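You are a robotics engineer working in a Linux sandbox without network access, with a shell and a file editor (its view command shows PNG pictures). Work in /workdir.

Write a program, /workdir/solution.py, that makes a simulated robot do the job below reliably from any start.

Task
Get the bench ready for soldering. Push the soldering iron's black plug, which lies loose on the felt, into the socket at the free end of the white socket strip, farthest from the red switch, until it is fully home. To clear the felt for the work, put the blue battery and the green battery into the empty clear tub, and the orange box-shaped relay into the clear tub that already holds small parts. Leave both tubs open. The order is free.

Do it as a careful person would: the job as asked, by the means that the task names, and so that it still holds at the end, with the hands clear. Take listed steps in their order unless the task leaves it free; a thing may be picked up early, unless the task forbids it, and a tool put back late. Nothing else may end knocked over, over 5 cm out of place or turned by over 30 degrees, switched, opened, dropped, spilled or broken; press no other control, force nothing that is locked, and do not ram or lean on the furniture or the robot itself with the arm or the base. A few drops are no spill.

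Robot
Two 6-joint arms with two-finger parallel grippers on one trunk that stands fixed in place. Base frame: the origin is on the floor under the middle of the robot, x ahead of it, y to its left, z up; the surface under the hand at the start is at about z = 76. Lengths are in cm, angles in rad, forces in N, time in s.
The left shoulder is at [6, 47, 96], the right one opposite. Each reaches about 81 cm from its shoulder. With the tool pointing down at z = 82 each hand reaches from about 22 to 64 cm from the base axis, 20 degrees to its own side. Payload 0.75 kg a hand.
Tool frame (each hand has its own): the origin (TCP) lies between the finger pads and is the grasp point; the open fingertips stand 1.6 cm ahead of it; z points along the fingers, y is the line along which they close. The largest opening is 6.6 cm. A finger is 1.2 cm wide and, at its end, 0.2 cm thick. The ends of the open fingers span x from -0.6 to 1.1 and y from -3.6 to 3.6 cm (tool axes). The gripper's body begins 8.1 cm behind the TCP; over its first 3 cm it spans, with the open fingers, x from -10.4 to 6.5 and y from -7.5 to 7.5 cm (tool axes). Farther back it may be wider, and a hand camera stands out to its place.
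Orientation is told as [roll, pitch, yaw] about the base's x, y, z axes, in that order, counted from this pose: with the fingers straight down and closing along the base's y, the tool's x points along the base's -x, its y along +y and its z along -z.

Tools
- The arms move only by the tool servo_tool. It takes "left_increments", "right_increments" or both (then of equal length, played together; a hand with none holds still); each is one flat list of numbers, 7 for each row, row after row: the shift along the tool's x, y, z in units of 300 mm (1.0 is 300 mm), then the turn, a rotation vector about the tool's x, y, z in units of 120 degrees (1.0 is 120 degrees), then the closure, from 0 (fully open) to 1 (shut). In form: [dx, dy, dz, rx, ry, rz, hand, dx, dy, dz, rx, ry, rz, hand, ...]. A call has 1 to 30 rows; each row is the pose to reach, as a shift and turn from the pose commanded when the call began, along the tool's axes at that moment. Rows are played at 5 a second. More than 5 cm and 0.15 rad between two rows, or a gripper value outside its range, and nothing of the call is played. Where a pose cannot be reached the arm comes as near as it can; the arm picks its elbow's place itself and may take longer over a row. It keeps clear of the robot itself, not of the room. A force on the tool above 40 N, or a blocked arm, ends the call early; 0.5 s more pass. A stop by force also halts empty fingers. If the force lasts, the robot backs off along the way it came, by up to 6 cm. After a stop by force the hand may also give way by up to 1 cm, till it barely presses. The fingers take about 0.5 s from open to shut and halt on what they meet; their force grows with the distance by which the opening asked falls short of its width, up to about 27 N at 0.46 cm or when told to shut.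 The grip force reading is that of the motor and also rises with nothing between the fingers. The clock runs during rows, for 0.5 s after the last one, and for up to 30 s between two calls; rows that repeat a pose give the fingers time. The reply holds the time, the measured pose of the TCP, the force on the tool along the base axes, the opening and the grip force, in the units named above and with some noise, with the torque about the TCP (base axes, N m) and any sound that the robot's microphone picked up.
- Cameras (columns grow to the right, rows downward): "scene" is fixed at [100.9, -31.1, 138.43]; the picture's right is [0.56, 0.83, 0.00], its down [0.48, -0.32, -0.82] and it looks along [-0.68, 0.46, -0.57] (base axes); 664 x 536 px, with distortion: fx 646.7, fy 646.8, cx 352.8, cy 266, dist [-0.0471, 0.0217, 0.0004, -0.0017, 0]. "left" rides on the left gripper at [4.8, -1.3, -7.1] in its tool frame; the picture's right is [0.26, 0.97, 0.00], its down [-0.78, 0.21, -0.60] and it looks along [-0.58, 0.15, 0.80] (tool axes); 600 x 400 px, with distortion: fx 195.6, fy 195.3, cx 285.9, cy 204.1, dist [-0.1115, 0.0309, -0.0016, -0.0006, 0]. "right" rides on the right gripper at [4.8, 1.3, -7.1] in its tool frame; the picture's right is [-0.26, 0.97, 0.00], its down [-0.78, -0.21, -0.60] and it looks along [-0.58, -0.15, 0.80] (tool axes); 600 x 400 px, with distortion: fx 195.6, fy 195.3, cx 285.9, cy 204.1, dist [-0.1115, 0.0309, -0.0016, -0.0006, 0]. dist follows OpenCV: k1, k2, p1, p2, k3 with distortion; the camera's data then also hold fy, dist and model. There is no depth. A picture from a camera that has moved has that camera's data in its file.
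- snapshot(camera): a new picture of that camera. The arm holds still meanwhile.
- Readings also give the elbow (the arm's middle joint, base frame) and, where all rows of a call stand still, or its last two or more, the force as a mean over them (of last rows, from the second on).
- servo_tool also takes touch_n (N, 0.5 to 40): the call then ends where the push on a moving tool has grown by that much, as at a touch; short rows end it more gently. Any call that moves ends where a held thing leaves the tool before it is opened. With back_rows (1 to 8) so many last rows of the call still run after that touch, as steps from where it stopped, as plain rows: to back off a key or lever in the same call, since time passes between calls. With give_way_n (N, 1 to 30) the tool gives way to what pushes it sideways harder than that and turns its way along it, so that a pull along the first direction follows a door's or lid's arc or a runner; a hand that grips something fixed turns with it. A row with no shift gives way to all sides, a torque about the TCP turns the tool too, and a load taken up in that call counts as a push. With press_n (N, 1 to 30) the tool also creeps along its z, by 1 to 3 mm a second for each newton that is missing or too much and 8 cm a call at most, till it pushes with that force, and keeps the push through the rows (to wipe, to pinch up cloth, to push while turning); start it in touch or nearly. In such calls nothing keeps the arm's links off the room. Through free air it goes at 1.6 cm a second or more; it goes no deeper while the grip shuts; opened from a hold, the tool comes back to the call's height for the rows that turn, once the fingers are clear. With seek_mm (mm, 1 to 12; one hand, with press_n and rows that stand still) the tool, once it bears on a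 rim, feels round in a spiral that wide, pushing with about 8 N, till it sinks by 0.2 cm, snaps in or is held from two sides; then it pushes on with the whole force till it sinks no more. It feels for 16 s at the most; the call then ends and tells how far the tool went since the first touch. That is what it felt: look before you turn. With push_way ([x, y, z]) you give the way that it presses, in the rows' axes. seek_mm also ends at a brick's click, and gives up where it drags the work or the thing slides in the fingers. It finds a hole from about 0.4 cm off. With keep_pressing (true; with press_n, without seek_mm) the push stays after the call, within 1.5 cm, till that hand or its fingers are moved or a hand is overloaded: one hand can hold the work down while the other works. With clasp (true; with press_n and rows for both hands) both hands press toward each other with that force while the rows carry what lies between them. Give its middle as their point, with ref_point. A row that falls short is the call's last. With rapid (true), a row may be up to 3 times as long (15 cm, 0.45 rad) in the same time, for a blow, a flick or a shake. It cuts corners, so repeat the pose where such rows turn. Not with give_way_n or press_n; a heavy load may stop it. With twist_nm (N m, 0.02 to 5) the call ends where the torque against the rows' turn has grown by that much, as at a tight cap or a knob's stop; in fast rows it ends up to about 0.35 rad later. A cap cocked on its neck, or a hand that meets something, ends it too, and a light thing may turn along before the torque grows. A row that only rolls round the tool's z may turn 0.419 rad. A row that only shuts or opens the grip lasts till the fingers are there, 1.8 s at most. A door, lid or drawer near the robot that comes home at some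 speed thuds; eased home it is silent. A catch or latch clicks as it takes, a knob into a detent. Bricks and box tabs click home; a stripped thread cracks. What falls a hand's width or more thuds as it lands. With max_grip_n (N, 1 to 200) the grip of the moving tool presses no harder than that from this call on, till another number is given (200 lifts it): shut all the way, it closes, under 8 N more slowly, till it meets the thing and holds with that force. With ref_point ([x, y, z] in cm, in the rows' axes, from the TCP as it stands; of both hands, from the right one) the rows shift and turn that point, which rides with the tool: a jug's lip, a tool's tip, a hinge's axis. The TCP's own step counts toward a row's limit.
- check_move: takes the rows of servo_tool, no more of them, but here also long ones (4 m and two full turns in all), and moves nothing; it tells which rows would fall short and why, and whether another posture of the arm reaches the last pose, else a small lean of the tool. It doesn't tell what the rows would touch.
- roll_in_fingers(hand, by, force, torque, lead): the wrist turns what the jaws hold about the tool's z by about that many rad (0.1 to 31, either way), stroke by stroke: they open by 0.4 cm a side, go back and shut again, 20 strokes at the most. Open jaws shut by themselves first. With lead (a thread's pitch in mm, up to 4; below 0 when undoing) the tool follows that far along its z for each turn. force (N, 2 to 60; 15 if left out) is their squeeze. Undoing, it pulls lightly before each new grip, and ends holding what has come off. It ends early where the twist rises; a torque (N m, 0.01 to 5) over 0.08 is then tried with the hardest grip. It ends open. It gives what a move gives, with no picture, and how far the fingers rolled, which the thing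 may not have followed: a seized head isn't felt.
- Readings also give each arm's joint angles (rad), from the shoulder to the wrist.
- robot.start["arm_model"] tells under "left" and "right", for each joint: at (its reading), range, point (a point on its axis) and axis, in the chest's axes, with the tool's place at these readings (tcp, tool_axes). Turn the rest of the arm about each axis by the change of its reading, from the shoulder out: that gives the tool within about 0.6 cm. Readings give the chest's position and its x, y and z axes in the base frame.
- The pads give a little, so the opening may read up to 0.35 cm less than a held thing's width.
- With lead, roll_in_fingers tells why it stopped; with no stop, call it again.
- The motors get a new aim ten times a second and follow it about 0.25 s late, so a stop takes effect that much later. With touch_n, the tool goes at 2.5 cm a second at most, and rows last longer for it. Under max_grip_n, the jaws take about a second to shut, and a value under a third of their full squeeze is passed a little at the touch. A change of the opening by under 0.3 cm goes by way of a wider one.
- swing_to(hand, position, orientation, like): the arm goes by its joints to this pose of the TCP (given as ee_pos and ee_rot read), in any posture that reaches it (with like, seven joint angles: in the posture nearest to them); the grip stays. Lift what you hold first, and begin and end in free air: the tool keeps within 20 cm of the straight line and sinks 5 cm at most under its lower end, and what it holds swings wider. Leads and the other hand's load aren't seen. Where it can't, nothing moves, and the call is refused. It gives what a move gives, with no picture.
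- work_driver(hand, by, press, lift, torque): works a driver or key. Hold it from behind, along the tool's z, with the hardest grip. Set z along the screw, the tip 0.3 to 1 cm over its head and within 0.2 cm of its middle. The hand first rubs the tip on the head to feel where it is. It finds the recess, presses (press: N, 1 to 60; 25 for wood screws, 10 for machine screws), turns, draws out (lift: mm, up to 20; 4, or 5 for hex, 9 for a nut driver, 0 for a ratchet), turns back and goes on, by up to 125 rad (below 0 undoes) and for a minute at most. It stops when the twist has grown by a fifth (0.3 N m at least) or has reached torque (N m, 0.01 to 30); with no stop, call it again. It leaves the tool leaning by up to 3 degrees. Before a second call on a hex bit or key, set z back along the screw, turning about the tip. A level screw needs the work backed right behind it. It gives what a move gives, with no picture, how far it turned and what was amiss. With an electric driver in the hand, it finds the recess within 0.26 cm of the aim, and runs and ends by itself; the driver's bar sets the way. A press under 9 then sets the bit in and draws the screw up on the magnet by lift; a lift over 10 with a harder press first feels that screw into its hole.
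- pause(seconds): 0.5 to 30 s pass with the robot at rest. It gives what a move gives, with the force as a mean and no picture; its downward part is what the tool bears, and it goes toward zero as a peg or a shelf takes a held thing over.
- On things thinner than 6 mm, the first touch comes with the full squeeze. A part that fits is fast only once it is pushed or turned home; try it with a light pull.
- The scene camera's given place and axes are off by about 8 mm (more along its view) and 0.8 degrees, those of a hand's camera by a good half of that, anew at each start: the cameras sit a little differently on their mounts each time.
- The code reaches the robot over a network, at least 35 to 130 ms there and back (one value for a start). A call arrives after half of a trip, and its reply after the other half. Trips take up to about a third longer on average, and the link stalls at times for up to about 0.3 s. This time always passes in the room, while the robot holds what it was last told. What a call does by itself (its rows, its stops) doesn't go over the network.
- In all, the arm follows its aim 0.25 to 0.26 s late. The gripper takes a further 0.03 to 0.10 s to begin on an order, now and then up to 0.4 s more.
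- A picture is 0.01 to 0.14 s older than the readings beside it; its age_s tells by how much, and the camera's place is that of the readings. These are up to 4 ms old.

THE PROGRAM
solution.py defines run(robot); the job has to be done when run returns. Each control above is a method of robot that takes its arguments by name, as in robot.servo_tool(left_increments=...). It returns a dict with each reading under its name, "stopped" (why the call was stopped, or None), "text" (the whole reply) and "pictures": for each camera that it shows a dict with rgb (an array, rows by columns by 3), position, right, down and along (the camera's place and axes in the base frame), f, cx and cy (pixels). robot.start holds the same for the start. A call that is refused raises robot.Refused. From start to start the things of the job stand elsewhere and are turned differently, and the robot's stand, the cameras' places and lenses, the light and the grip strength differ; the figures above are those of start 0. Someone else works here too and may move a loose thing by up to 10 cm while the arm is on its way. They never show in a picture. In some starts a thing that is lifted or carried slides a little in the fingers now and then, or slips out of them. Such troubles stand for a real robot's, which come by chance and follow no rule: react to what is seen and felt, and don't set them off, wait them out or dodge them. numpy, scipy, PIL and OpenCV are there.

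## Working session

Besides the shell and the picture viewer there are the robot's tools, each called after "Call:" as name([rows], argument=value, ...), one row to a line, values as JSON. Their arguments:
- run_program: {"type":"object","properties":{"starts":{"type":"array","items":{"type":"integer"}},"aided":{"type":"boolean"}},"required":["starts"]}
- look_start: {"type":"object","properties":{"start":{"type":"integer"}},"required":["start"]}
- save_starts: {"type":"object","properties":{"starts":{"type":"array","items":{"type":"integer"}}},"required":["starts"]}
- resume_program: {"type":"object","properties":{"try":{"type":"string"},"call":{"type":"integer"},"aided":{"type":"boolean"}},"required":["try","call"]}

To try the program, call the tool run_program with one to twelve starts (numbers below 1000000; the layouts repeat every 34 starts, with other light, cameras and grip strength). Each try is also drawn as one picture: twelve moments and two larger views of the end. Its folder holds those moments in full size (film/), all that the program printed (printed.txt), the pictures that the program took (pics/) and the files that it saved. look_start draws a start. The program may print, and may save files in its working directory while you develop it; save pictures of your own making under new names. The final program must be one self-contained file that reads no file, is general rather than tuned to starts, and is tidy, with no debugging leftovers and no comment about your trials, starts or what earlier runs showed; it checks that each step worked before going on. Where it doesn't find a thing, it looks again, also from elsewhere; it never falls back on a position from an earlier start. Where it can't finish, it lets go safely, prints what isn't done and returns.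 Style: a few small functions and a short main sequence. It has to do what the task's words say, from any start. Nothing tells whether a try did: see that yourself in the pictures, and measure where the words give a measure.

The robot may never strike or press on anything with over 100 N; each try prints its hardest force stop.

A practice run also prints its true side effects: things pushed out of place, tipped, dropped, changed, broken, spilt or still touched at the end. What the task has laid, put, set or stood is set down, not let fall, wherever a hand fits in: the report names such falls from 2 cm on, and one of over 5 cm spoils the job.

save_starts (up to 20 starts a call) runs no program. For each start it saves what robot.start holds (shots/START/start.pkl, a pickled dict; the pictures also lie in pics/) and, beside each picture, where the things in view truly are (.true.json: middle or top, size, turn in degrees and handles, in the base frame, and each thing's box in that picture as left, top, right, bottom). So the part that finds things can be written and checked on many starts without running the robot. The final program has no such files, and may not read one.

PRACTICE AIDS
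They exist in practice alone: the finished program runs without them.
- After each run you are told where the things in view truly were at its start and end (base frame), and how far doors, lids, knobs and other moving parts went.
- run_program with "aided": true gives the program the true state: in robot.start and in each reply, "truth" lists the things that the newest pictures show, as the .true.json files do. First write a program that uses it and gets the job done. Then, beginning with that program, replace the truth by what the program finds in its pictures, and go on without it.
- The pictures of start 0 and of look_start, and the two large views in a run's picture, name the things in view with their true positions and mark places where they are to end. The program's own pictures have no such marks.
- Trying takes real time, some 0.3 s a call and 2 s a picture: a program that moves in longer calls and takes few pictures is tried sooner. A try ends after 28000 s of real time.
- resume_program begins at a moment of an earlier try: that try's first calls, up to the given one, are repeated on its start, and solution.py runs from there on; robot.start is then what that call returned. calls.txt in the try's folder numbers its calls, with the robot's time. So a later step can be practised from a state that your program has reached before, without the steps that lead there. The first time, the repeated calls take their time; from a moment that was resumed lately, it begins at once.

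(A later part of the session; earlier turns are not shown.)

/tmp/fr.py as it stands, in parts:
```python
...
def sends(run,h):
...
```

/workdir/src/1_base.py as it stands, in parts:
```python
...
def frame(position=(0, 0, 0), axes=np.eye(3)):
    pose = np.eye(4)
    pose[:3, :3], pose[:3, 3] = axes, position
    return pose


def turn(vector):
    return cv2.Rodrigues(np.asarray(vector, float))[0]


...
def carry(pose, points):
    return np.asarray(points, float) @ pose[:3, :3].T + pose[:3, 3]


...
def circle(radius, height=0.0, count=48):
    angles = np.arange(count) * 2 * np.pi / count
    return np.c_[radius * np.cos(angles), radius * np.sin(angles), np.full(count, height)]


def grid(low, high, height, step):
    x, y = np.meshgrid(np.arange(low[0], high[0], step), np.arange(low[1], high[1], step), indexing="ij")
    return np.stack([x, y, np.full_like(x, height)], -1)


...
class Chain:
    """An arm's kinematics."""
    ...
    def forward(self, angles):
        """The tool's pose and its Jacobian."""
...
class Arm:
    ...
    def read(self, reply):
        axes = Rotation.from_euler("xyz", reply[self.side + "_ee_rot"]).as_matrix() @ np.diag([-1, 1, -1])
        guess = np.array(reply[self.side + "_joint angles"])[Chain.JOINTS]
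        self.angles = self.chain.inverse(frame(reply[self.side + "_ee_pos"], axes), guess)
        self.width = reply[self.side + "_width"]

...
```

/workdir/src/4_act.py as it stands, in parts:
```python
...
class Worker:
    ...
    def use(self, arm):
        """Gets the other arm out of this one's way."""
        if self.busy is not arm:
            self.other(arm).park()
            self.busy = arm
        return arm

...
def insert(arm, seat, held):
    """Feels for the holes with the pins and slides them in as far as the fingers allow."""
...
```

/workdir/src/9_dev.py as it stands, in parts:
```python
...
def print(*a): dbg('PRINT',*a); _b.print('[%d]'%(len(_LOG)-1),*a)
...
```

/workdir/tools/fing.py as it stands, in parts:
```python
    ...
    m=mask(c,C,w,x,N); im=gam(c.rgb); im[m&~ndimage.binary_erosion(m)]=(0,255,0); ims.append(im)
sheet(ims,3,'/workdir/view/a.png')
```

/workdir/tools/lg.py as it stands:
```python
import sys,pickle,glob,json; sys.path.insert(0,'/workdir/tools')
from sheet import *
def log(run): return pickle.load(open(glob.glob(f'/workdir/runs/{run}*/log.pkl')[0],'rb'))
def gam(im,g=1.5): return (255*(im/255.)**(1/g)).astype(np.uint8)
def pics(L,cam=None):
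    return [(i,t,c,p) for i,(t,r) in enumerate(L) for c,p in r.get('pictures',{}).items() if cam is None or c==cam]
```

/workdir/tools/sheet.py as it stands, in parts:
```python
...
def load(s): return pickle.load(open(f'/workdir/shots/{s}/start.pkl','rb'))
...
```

```bash
cd /workdir && cat src/4_act.py src/9_dev.py
```

```text
# ---------------------------------------------------------------- looking

class Worker:
    """The two arms and what is known of the bench."""

    def __init__(self, robot):
        self.arms = self.left, self.right = Arm(robot, "left"), Arm(robot, "right")
        self.bench, self.survey, self.busy, self.seatings = Bench(), None, None, None

    def use(self, arm):
        """Gets the other arm out of this one's way."""
        if self.busy is not arm:
            self.other(arm).park()
            self.busy = arm
        return arm

    def other(self, arm):
        return self.right if arm is self.left else self.left

    def find(self, name, views, region):
        if name in PARTS:
            return find_part(PARTS[name], views, region)
        if name in TUBS:
            return find_tub(name, views, region)
        if name == "plug" and "socket" in self.bench.places:
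            return find_plug(views, region, self.bench.places["socket"])
        return self.bench.places.get("socket", find_strip(views))

    def look_round(self):
        """Surveys the whole bench and notes where things are; the first time, it calibrates the arms."""
        views = [view for arm in self.arms for view in survey(self.use(arm))]
        if self.survey is None:
            calibrate(self.arms, views)
        self.survey = views
        for name in ("socket", "plug", *TUBS, *PARTS):
            pose = self.find(name, views, WHOLE_BENCH)
            if pose is not None:
                self.bench.places[name] = pose

    def place_of(self, name):
        """Where a thing was last seen; if nowhere, both arms look for it."""
        if name not in self.bench.places:
            self.look_round()
        if name not in self.bench.places:
            raise Setback(f"the {name} is nowhere to be seen")
        return self.bench.places[name]

    def locate(self, name, arm=None):
        """Finds a thing afresh near its last place, looking closely first, then from higher up."""
        spot = self.place_of(name)
        arm = self.use(arm or min(self.arms, key=lambda arm: norm(arm.chain.shoulder - spot[:3, 3])))
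        for distance, swings, radius in ((15, (-25, 25), 9), (27, (-30, 0, 30), 18), (15, (-40, 0, 40), 9)):
            views = arm.look_over(spot, distance, swings)
            pose = self.find(name, views, around(spot, radius))
            if pose is not None:
                self.bench.places[name] = pose
                if distance == 15 and norm(pose[:2, 3] - spot[:2, 3]) < 4:
                    return pose, views
                spot = pose
        del self.bench.places[name]
        raise Setback(f"the {name} is not where it was")


# ---------------------------------------------------------------- handling

def lower(arm, goal, give=0.5):
    """Goes down to the goal in small steps, but no farther once it is held back. Returns what is left."""
    for height in np.arange(arm.pose[2, 3] - goal[2, 3] - 0.35, -0.35, -0.35).clip(0):
        arm.move(raised(goal, height), touching=True)
        if arm.pose[2, 3] - goal[2, 3] - height > give:
            break
    return arm.pose[2, 3] - goal[2, 3]


def shut_on(arm, width):
    arm.grip(0)
    if abs(arm.width - width + 0.1) > 0.5:
        found = arm.width
        arm.grip(min(OPEN, width + 1.5))
        raise Setback(f"the fingers shut to {found:.1f} cm, not to {width:.1f}")


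def check_hold(arm, width):
    if arm.width < width - 0.8:
        raise Setback("it has slipped out of the fingers")


def let_go(arm, opening):
    """Takes the push off what the hand has set down, and opens."""
    arm.move(arm.pose, touching=True)
    arm.grip(min(opening, OPEN))


def set_down(arm, goal, feel=1.5):
    """Lowers what the hand holds until it rests, feeling for that over the last part of the way, and lets go."""
    width = arm.width
    arm.travel(raised(goal, TUB_HEIGHT + 1.5))
    arm.settle(raised(goal, TUB_HEIGHT + 1), 0.3, 2)
    check_hold(arm, width)
    arm.move(raised(goal, feel), pace=0.6)
    lower(arm, goal)
    let_go(arm, width + 1.0)


@contextmanager
def putting_back(arm, grasp):
    """After a setback, what the hand still holds goes back to where it was taken."""
    try:
        yield
    except Setback:
        if arm.opening == 0 and arm.width > 0.6:
            set_down(arm, grasp)
        raise


# ---------------------------------------------------------------- the small parts

def pick_part(worker, arm, part, grasp, opening):
    pose = worker.bench.places[part.name]
    arm.grip(opening)
    latest = find_part(part, [arm.look_at(pose[:3, 3], grasp[:3, :3], 6)], around(pose, 5))
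    if latest is None or norm(latest[:2, 3] - pose[:2, 3]) > 0.8:
        raise Setback("it has moved")
    arm.move(raised(grasp, 7))
    arm.settle(raised(grasp, 4), 0.25, 3)
    arm.move(raised(grasp, 2.3), pace=0.6)
    if lower(arm, grasp) > 0.5:
        raise Setback("the fingers met something on their way down")
    shut_on(arm, part.size[1])


def put_in_tub(worker, arm, part, grasp, held, views):
    """Carries the held part to its tub, makes sure that the tub is still there, and sets the part down in it."""
    for _ in range(3):
        tub, drop = worker.bench.places[part.tub], tub_drop(part, arm, grasp, held, worker.bench, views)
        if drop is None:
            break
        latest = find_tub(part.tub, [arm.look_at(tub[:3, 3] + (0, 0, 4), drop[:3, :3], 8)], around(tub, 3))
        check_hold(arm, part.size[1])
        if latest is not None and norm(latest[:2, 3] - tub[:2, 3]) < 0.7:
            return set_down(arm, drop, feel=3.6)
        views = worker.locate(part.tub, arm)[1]
    raise Setback(f"the hand does not get into the {part.tub}")


def stow(worker, part):
    """Takes a part to its tub, or to where the other arm can. Returns True once it is seen lying there."""
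    bench = worker.bench
    tub, tub_views = worker.locate(part.tub)
    if lies_in(part, tub, tub_views):
        return True
    pose, views = worker.locate(part.name)
    plan = plan_stowing(part, worker.arms, pose, bench, views)
    if plan is None:
        raise Setback("neither hand gets at it")
    arm, grasp, opening, direct = plan
    held = inv(grasp) @ pose
    halfway = None if direct else felt_drop(part, arm, worker.other(arm), grasp, held, bench, worker.survey)
    if not direct and halfway is None:
        raise Setback("there is no way to its tub")
    pick_part(worker, worker.use(arm), part, grasp, opening)
    with putting_back(arm, grasp):
        if direct:
            put_in_tub(worker, arm, part, grasp, held, tub_views)
        else:
            set_down(arm, halfway)
            bench.places[part.name] = halfway @ held
    return False


# ---------------------------------------------------------------- the plug

def measure_socket(worker):
    """Finds the socket exactly, from postures like the one for plugging in, and the grips that serve there."""
    socket = worker.place_of("socket")
    for distance in (13, 9):
        views = worker.use(worker.left).look_over(socket @ frame((0, 2.5, 0)), distance, (-15, 0, 20))
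        socket = find_socket(views, socket)
        if socket is None:
            del worker.bench.places["socket"]
            raise Setback("the socket's rings are not where they should be")
    worker.bench.places["socket"] = socket
    worker.seatings = seatings(worker.left, worker.bench)


def plug_in_socket(worker):
    """The plug's pose if its pins are in the socket, else None."""
    socket = worker.bench.places["socket"]
    views = worker.use(worker.left).look_over(socket, 9, (-30, 0, 30))
    plug, score = best_plug(views, [socket @ frame((0, 0, -depth), heading(half_turn))
                                    for depth in (0.6, PIN) for half_turn in (0, 180)])
    x, y, z = carry(inv(socket), plug[:3, 3])
    return plug if score > 0.4 and np.hypot(x, y) < 0.4 and z < -0.25 else None


def pick_plug(arm, plug, grip, views):
    """Grasps the plug, looking at it again on the way. Returns its pose in the tool."""
    arm.travel(plug @ grip @ frame((0, 0, -7)))
    for back in (7, 3.5):
        arm.settle(plug @ grip @ frame((0, 0, -back)), 0.3, 2)
        views = views + [arm.look()]
        latest, share = fit_plug(views[-1:], plug, (0.3, 0.05))
        if share < 0.5 or norm(latest[:3, 3] - plug[:3, 3]) > 0.8:
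            raise Setback("it has moved")
        plug = fit_plug(views, plug, searches=(3, 2))[0]
    arm.grip(PLUG_OPENING)
    arm.move(plug @ grip @ frame((0, 0, -1)), pace=0.7)
    arm.settle(plug @ grip, 0.15, 4)
    shut_on(arm, 3.35)
    held = inv(arm.pose) @ plug
    return measure_held(arm, frame((0, -carry(held, (0, 0, 2.3))[1], 0)) @ held)


def measure_held(arm, held):
    """The plug's pose in the tool, from a new picture."""
    check_hold(arm, 3.35)
    view = arm.look()
    pose, share = fit_plug([view], view.tool @ held, (0.15, 0.05), (8, 5, 3, 2))
    return inv(view.tool) @ pose


def insert(arm, seat, held):
    """Feels for the holes with the pins and slides them in as far as the fingers allow."""
    arm.travel(raised(seat, 2) @ inv(held))
    for along, across in ((0, 0), (0, 0), (0.2, 0), (-0.2, 0), (0, 0.2), (0, -0.2), (0.4, 0), (-0.4, 0)):
        shift = frame(heading(bearing(-arm.pose[:3, 0])) @ (along, across, 0))
        arm.settle(shift @ raised(seat, 1.0) @ inv(held), 0.15, 3)
        held = measure_held(arm, held)
        goal = shift @ seat @ inv(held)
        arm.move(raised(goal, 0.6))
        arm.move(raised(goal, 0.35))
        if lower(arm, raised(goal, -1.3), 0.7) < 0.85:
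            arm.bear_down(10)
            return
        arm.move(raised(goal, 0.8), touching=True)
    raise Setback("the pins do not find the holes")


def draw_back(arm):
    """Lets the plug go and draws the fingers away from it."""
    let_go(arm, PLUG_OPENING)
    arm.move(arm.pose @ frame((0, 0, -5.5)), pace=0.7)


def push_home(arm, socket):
    """Pushes on the middle of the plug's top with the shut fingertips."""
    axes = pointing(bearing(socket[:3, 3] - arm.chain.shoulder), 0)
    axes = next(axes @ turn([0, np.radians(lean), 0]) for lean in range(15, 60, 2)
                if strain(arm, frame(socket[:3, 3] + (0, 0, 4), axes @ turn([0, np.radians(lean), 0]))) < 0.4)
    tip = frame(carry(socket, (0, 0, PLUG_TOP - PIN)) - axes @ (0.7, 0, 1.6), axes)
    arm.grip(0)
    arm.travel(raised(tip, 3))
    arm.settle(raised(tip, 2.2), 0.15, 3)
    lower(arm, tip)
    for force in (10, 18, 26, 32):
        arm.bear_down(force)
    arm.move(raised(tip, 3), touching=True)


def plug_in(worker):
    """Does the next thing that the plug needs. Returns True once it is seen to be fully home."""
    bench = worker.bench
    if worker.seatings is None:
        measure_socket(worker)
    elif (plug := plug_in_socket(worker)) is not None:
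        bench.places["plug"] = plug
        if plug[2, 3] < bench.places["socket"][2, 3] - PIN + 0.15:
            return True
        push_home(worker.left, bench.places["socket"])
        return False
    plug, views = worker.locate("plug", worker.left)
    cost, grip, seat = plan_plugging(worker.left, plug, worker.seatings, bench)
    other_cost, arm, other_grip, stand = plan_shifting(worker.arms, plug, worker.seatings, bench, views + worker.survey) \
        if cost > 5 else (np.inf, None, None, None)
    if np.isinf(min(cost, other_cost)):
        raise Setback("neither hand gets at it")
    if cost <= other_cost + 1:
        held = pick_plug(worker.left, plug, grip, views)
        with putting_back(worker.left, worker.left.pose):
            insert(worker.left, seat, held)
        draw_back(worker.left)
    else:
        held = pick_plug(worker.use(arm), plug, other_grip, views)
        with putting_back(arm, arm.pose):
            arm.move(raised(arm.pose, 1.0), pace=0.5)
            arm.move(raised(stand, 1.0) @ inv(held), pace=0.7)
            lower(arm, raised(stand, -0.2) @ inv(measure_held(arm, held)))
        bench.places["plug"] = stand
        draw_back(arm)
    return False


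# ---------------------------------------------------------------- the job

def clear_hand(worker):
    """Lifts the working hand away from the bench and opens it."""
    arm = worker.busy
    if arm.opening == 0 and arm.width > 0.6:
        let_go(arm, arm.width + 1.2)
    arm.rise(TRAVEL)
    arm.grip(OPEN)


def see_to(worker, name, steps):
    """Takes steps toward one item of the job until it is seen to be done."""
    for _ in range(steps):
        try:
            if plug_in(worker) if name == "plug" else stow(worker, PARTS[name]):
                return True
        except Setback as setback:
            print(f"{name}: {setback}")
        clear_hand(worker)
    return False


def run(robot):
    worker = Worker(robot)
    worker.left.park()
    left_to_do = [*PARTS, "plug"]
    for steps in (4, 8):
        left_to_do = [name for name in left_to_do if not see_to(worker, name, steps)]
    worker.busy.park()
    print("Not done: " + ", ".join(left_to_do) if left_to_do else "The bench is ready.")


# ======== development only
import pickle as _pk, builtins as _b, traceback as _tb
_LOG=[]; _f=open('dbg.txt','w'); _T={}
np.set_printoptions(precision=2,suppress=True,linewidth=200)
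def dbg(*a): _b.print('[%d]'%(len(_LOG)-1),*a,file=_f,flush=True)
def print(*a): dbg('PRINT',*a); _b.print('[%d]'%(len(_LOG)-1),*a)
def _sh(p):
    if isinstance(p,np.ndarray) and p.shape==(4,4): return str(p[:3,3])+' y%.1f t%.1f'%(bearing(p[:3,0]),np.degrees(np.arccos(min(1,abs(p[2,2])))))
    if isinstance(p,dict): return {k:_sh(v) for k,v in p.items()}
    if isinstance(p,tuple): return ' '.join(str(_sh(v)) for v in p)
    if isinstance(p,float): return round(float(p),2)
    if isinstance(p,list): return 'list%d'%len(p)
    if isinstance(p,Arm): return p.side
    return p
class _R:
    def __init__(s,r): s.r=r; s.start=r.start; s.Refused=r.Refused; _LOG.append(('start',dict(r.start)))
    def __getattr__(s,n):
        def f(**k):
            r=getattr(s.r,n)(**k); d=dict(r); d['args']=k; _LOG.append((n+' '+'/'.join(x.name for x in _tb.extract_stack()[:-1] if x.name in _names),d))
            for t in d.get('truth',[]): _T[t['name'],t['centre'][0]>99]=t
            return r
        return f
_names={'survey','locate','pick_part','put_in_tub','set_down','measure_socket','plug_in_socket','pick_plug','insert','measure_held','push_home','lower','let_go','bear_down','grip','draw_back','clear_hand','putting_back'}
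def _true(n):
    for t,r in _LOG[::-1]:
        if 'truth' in r: return [(x['centre'],x['yaw'],x.get('tilt')) for x in r['truth'] if n in x['name']]
def _wrap(name,true=None):
    f=globals()[name]
    def g(*a,**k):
        r=f(*a,**k); dbg(name,a[0].name if isinstance(a[0],Part) else a[0] if isinstance(a[0],str) else '',_sh(r),'TRUE %s'%_true(true(a)) if true and _true('x') is not None else ''); return r
    globals()[name]=g
_wrap('find_part',lambda a:'power relay' if a[0].name=='relay' else 'battery'); _wrap('find_tub',lambda a:'spare tub' if a[0]=='empty tub' else 'parts tub'); _wrap('find_plug',lambda a:'iron plug')
for _n in ('find_strip','find_socket','lower','lies_in','tub_drop','felt_drop','plan_stowing','plan_shifting','plug_in_socket'): _wrap(_n)
_fp=fit_plug
def fit_plug(*a,**k):
    r=_fp(*a,**k)
    if not any(x.name=='best_plug' for x in _tb.extract_stack()): dbg('fit_plug',len(a[0]),_sh(r),'zaxis',np.degrees(r[0][:2,2]),'c',carry(r[0],(.8,0,2.1)),'TRUE',_true('iron plug'))
    return r
_cal=calibrate
def calibrate(arms,v):
    _cal(arms,v)
    for arm in arms: dbg('cal',arm.side,np.degrees(arm.errors[:6]),arm.errors[6:9],np.degrees(arm.errors[9:12]),arm.errors[12:]); _LOG[0][1]['errors_'+arm.side]=arm.errors
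_pp=plan_plugging
def plan_plugging(*a):
    r=_pp(*a)
    if not any(x.name=='plan_shifting' for x in _tb.extract_stack()): dbg('plan_plugging',_sh(r))
    return r
_bp=best_plug
def best_plug(*a):
    r=_bp(*a); dbg('  best_plug',_sh(r),'zaxis',np.degrees(r[0][:2,2]),'TRUE',_true('iron plug')); return r
_mv=Arm.move
def _move(s,goal,*a,**k):
    _mv(s,goal,*a,**k); p=s.pose; r=_LOG[-1][1]
    dbg('   mv',_LOG[-1][0][11:],goal[:3,3],'err',p[:3,3]-goal[:3,3],np.degrees(turn_of(p@inv(goal))).round(1),'F',r[s.side+'_ft_force'],'w',s.width)
Arm.move=_move
_bd=Arm.bear_down
def _bear(s,f):
    _bd(s,f); dbg('   bear',f,s.pose[:3,3],'F',_LOG[-1][1][s.side+'_ft_force'],'w',s.width)
Arm.bear_down=_bear
_run=run
def run(robot):
    try: _run(_R(robot))
    finally: _pk.dump(_LOG,open('log.pkl','wb'))
```

```bash
cd /workdir; cat tools/dev.py; cat tools/show.sh; cat /tmp/fr.py; ls runs tools
```

```text
"""offline helpers: load src parts, rebuild arms/views from logs"""
import sys,glob,time,os; sys.path[:0]=['/workdir/tools']
from lg import log,pics,gam,sheet,lab,named,load,truth,pickle
for f in sorted(glob.glob('/workdir/src/[0-8]*.py')): exec(compile(open(f).read(),f,'exec'))
np.set_printoptions(precision=2,suppress=True,linewidth=190)
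class Fake:
    def __init__(s,st): s.start=st
def rebuild(L,h,tag=None,errors=None):
    a=Arm(Fake(L[0][1]),h); V=[]
    if errors is not None: a.errors=errors if len(errors)==15 else np.r_[errors[:12],0,0,errors[12]]
    for k,(t,r) in enumerate(L[1:],1):
        if h+'_ee_pos' in r: a.read(r)
        if h in r.get('pictures',{}) and (tag is None or t.endswith(tag)):
            v=View(a,r['pictures'][h]['rgb']); v.truth=r.get('truth'); v.k=k; V.append(v)
    return a,V
def tr(T,n): return [np.array(t['centre']+[t['yaw']]) for t in T if t['name']==n]
def last_truth(L,k=None):
    T={}
    for t,r in L[:k]:
        for x in r.get('truth',[]):
            key=x['name']
            if key=='penlight battery':
                key+=str(min(range(2),key=lambda i: norm(np.subtract(T[key+str(i)]['centre'],x['centre'])) if key+str(i) in T else 2.5))
            if key=='socket' and key in T and T[key]['centre'][1]<x['centre'][1]: continue
            T[key]=x
    return T
def dataset(starts,run='012'):
    for s in starts:
        L=log('%s_start%d'%(run,s)); D={'s':s,'L':L}
        for h in ('left','right'):
            a,V=rebuild(L,h,None,pickle.load(open('/workdir/view/err_012_%d.pkl'%s,'rb'))[h=='right'] if run=='012' else L[0][1]['errors_'+h]); D[h]=a
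            for tag in ('survey','locate','look_at_socket'): D[h,tag]=[v for v in V if L[v.k][0].endswith(tag)]
        yield D
def true_plug(t):
    R=heading(t['yaw']-90); return frame(np.array(t['centre'])-R@(0.8,0,2.1),R)
def draw_plug(v,pose,box=(170,60,430,300),z=3,search=3,g=1.8):
    x0,y0,x1,y1=box; im=cv2.resize(gam(v.rgb,g)[y0:y1,x0:x1],None,fx=z,fy=z,interpolation=cv2.INTER_CUBIC)
    def pt(p): return (int(round((p[0]-x0+.5)*z-.5)),int(round((p[1]-y0+.5)*z-.5)))
    if pose is not None:
        P,N,E=plug_edges(v,pose,search)
        for p,e in zip(v.pixels(carry(pose,P)),E):
            cv2.circle(im,pt(p),1,(0,255,255),-1)
            if np.isfinite(e[0]): cv2.circle(im,pt(e),1,(255,255,0),-1)
        for p in v.pixels(carry(pose,[(0,.95,0),(0,-.95,0)])): cv2.circle(im,pt(p),3,(0,255,0),1)
    return im
#!/bin/sh
# show.sh run from to [grep]
awk -v a=$2 -v b=$3 '{n=$1; gsub(/[\[\]]/,"",n); if (n+0>=a && n+0<=b) print}' /workdir/runs/$1*/dbg.txt | grep -v "mv survey\|mv locate" | grep -E "${4:-.}" | sed 's/  */ /g; s/\[ /[/g; s/ \]/]/g' | cut -c1-190
exec(open('/workdir/tools/dev.py').read())
def sends(run,h):
    L=log(run); a=Arm(Fake(L[0][1]),h); cmd=a.command; out=[]
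    for k,(t,r) in enumerate(L[1:],1):
        if h+'_increments' not in r.get('args',{}): continue
        rows=np.reshape(r['args'][h+'_increments'],(-1,7)); P=a.chain.forward(cmd)[0]; path=[cmd]
        for row in rows: path.append(a.chain.inverse(P@frame(row[:3]*30,turn(row[3:6]*np.radians(120))),path[-1]))
        prev=a.angles; a.read(r); cmd=path[-1]
        out.append(dict(k=k,t=t,cmd=cmd,q=a.angles,prev=prev,path=np.array(path),J=a.chain.forward(a.angles)[1],w=a.width,F=r[h+'_ft_force']))
        if r['stopped']: cmd=a.angles
    return out
if __name__=='__main__':
  for run in ('013_start73','013_start71'):
    S=sends(run,'left'); print(run)
    for s in S:
        if 195<=s['k']<=262 and run.endswith('73') : print(s['k'],s['t'][11:25].ljust(14),'dq',np.degrees(s['q']-s['prev']).round(2),'lead',np.degrees(s['cmd']-s['q']).round(2),'lev',s['J'][2,1:3].round(0))
runs:
003_start0
004_start19
004_start7
005_start10
005_start18
005_start30
005_start8
006_start19
007_start19
008_start10
008_start21
008_start3
008_start8
009_start34
009_start39
009_start46
010_start35
010_start36
011_start37
012_start68
012_start69
012_start70
012_start71
012_start72
012_start73
012_start74
012_start75
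012_start76
012_start77
012_start78
012_start79
013_start71
013_start73

tools:
ba.py
ba2.py
cal1.py
cal2.py
cam.py
carve.py
crop.py
dev.py
fing.py
fric.py
geo.py
lg.py
sheet.py
show.sh
strip.py
```

```bash
cd /workdir && cp /tmp/fr.py tools/fr.py && cat > /tmp/f2.py <<'E'
exec(open('/workdir/tools/fr.py').read().split("if __name__")[0])
rows=[]
for run in ['013_start73','013_start71']+['012_start%d'%s for s in range(68,80)]:
    L=log(run)
    for h in ('left','right'):
        S=sends(run,h); ch=Chain(L[0][1],h)
        for s in S:
            if any(x in s['t'] for x in ('lower','bear','grip')): continue
            P,J=ch.forward(s['q'])
            # joint points
            pose=np.eye(4); pts=[];axs=[]
            for point,axis,angle in zip(ch.points,ch.axes,s['q']-ch.rest):
                pts.append(carry(pose,point)); axs.append(pose[:3,:3]@axis); R=turn(axis*angle); pose=pose@frame(point-R@point,R)
            el=pts[2]; wr=carry(P,ch.wrist); tc=P[:3,3]
            lev=np.array([[np.cross(axs[j],p-pts[j])[2] for p in (el,wr,tc)] for j in range(6)])
            dlast=s['path'][-1]-s['path'][max(0,len(s['path'])-4)]
            rows.append(dict(run=run,h=h,k=s['k'],lead=np.degrees(s['cmd']-s['q']),dq=np.degrees(s['q']-s['prev']),dl=np.degrees(dlast),lev=lev,q=s['q'],w=s['w'],n=len(s['path'])))
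pickle.dump(rows,open('/tmp/rows.pkl','wb')); print(len(rows))
E
python /tmp/f2.py && cat > /tmp/f3.py <<'E'
import pickle,numpy as np
np.set_printoptions(precision=3,suppress=True,linewidth=190)
import matplotlib; matplotlib.use('Agg'); import matplotlib.pyplot as plt
R=pickle.load(open('/tmp/rows.pkl','rb'))
fig,ax=plt.subplots(2,3,figsize=(16,10))
for j,a in enumerate(ax.ravel()):
    for sg,c in ((1,'r'),(-1,'b')):
        r=[x for x in R if x['dq'][j]*sg>0.5 and x['dl'][j]*sg>0.1]
        X=np.array([x['lev'][j,2] if j!=1 else x['lev'][j]@[.25,.35,.4] for x in r]); Y=np.array([x['lead'][j] for x in r])
        if j==0: X=np.array([x['lev'][1]@[.25,.35,.4] for x in r])
        a.scatter(X,Y,c=c,s=[12 if x['run'].startswith('013') else 3 for x in r])
    a.set_title('joint %d'%(j+1)); a.grid()
plt.tight_layout(); plt.savefig('/workdir/view/a.png',dpi=80)
E
python /tmp/f3.py
```

```text
827Traceback (most recent call last):
  File "/tmp/f3.py", line 3, in <module>
    import matplotlib; matplotlib.use('Agg'); import matplotlib.pyplot as plt
    ^^^^^^^^^^^^^^^^^
ModuleNotFoundError: No module named 'matplotlib'
```

```bash
cd /workdir && cat > tools/plot.py <<'E'
import cv2,numpy as np
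def scat(series,title='',size=(520,400)):
    W,H=size; im=np.full((H,W,3),255,np.uint8)
    X=np.concatenate([np.ravel(s[0]) for s in series]); Y=np.concatenate([np.ravel(s[1]) for s in series])
    x0,x1=X.min(),X.max()+1e-9; y0,y1=np.percentile(Y,[0.5,99.5]); y1+=1e-9
    d=(y1-y0)*.1; y0-=d; y1+=d
    f=lambda x,y:(int(45+(x-x0)/(x1-x0)*(W-55)),int(H-25-(y-y0)/(y1-y0)*(H-45)))
    def ticks(a,b):
        s=10**np.floor(np.log10((b-a)/5)); s*=min((m for m in (1,2,5,10) if (b-a)/(s*m)<9)); return np.arange(np.ceil(a/s)*s,b,s)
    for t in ticks(x0,x1): cv2.line(im,f(t,y0),f(t,y1),(220,220,220)); cv2.putText(im,'%g'%round(t,4),(f(t,y0)[0]-8,H-8),0,.4,(0,0,0))
    for t in ticks(y0,y1): cv2.line(im,f(x0,t),f(x1,t),(220,220,220)); cv2.putText(im,'%g'%round(t,4),(2,f(x0,t)[1]+4),0,.4,(0,0,0))
    for x,y,c,*r in series:
        for a,b in zip(np.ravel(x),np.ravel(y)): cv2.circle(im,f(a,b),r[0] if r else 2,c,-1)
    cv2.putText(im,title,(50,14),0,.5,(0,0,0)); return im
def save(ims,cols,p='/workdir/view/a.png'):
    while len(ims)%cols: ims.append(ims[0]*0+255)
    cv2.imwrite(p,np.vstack([np.hstack(ims[i:i+cols]) for i in range(0,len(ims),cols)])[...,::-1])
E
cat > /tmp/f3.py <<'E'
import pickle,numpy as np,sys; sys.path.insert(0,'/workdir/tools'); from plot import *
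np.set_printoptions(precision=3,suppress=True,linewidth=190)
R=pickle.load(open('/tmp/rows.pkl','rb')); ims=[]
for j in range(6):
    S=[]
    for sg,c in ((1,(255,0,0)),(-1,(0,0,255))):
        r=[x for x in R if x['dq'][j]*sg>0.5 and x['dl'][j]*sg>0.1]
        X=np.array([x['lev'][j,2] if j>1 else x['lev'][1]@[.25,.35,.4] for x in r]); Y=np.array([x['lead'][j] for x in r])
        S.append((X,Y,c))
    ims.append(scat(S,'joint %d'%(j+1)))
save(ims,3)
E
python /tmp/f3.py
```

```text
(no output)
```

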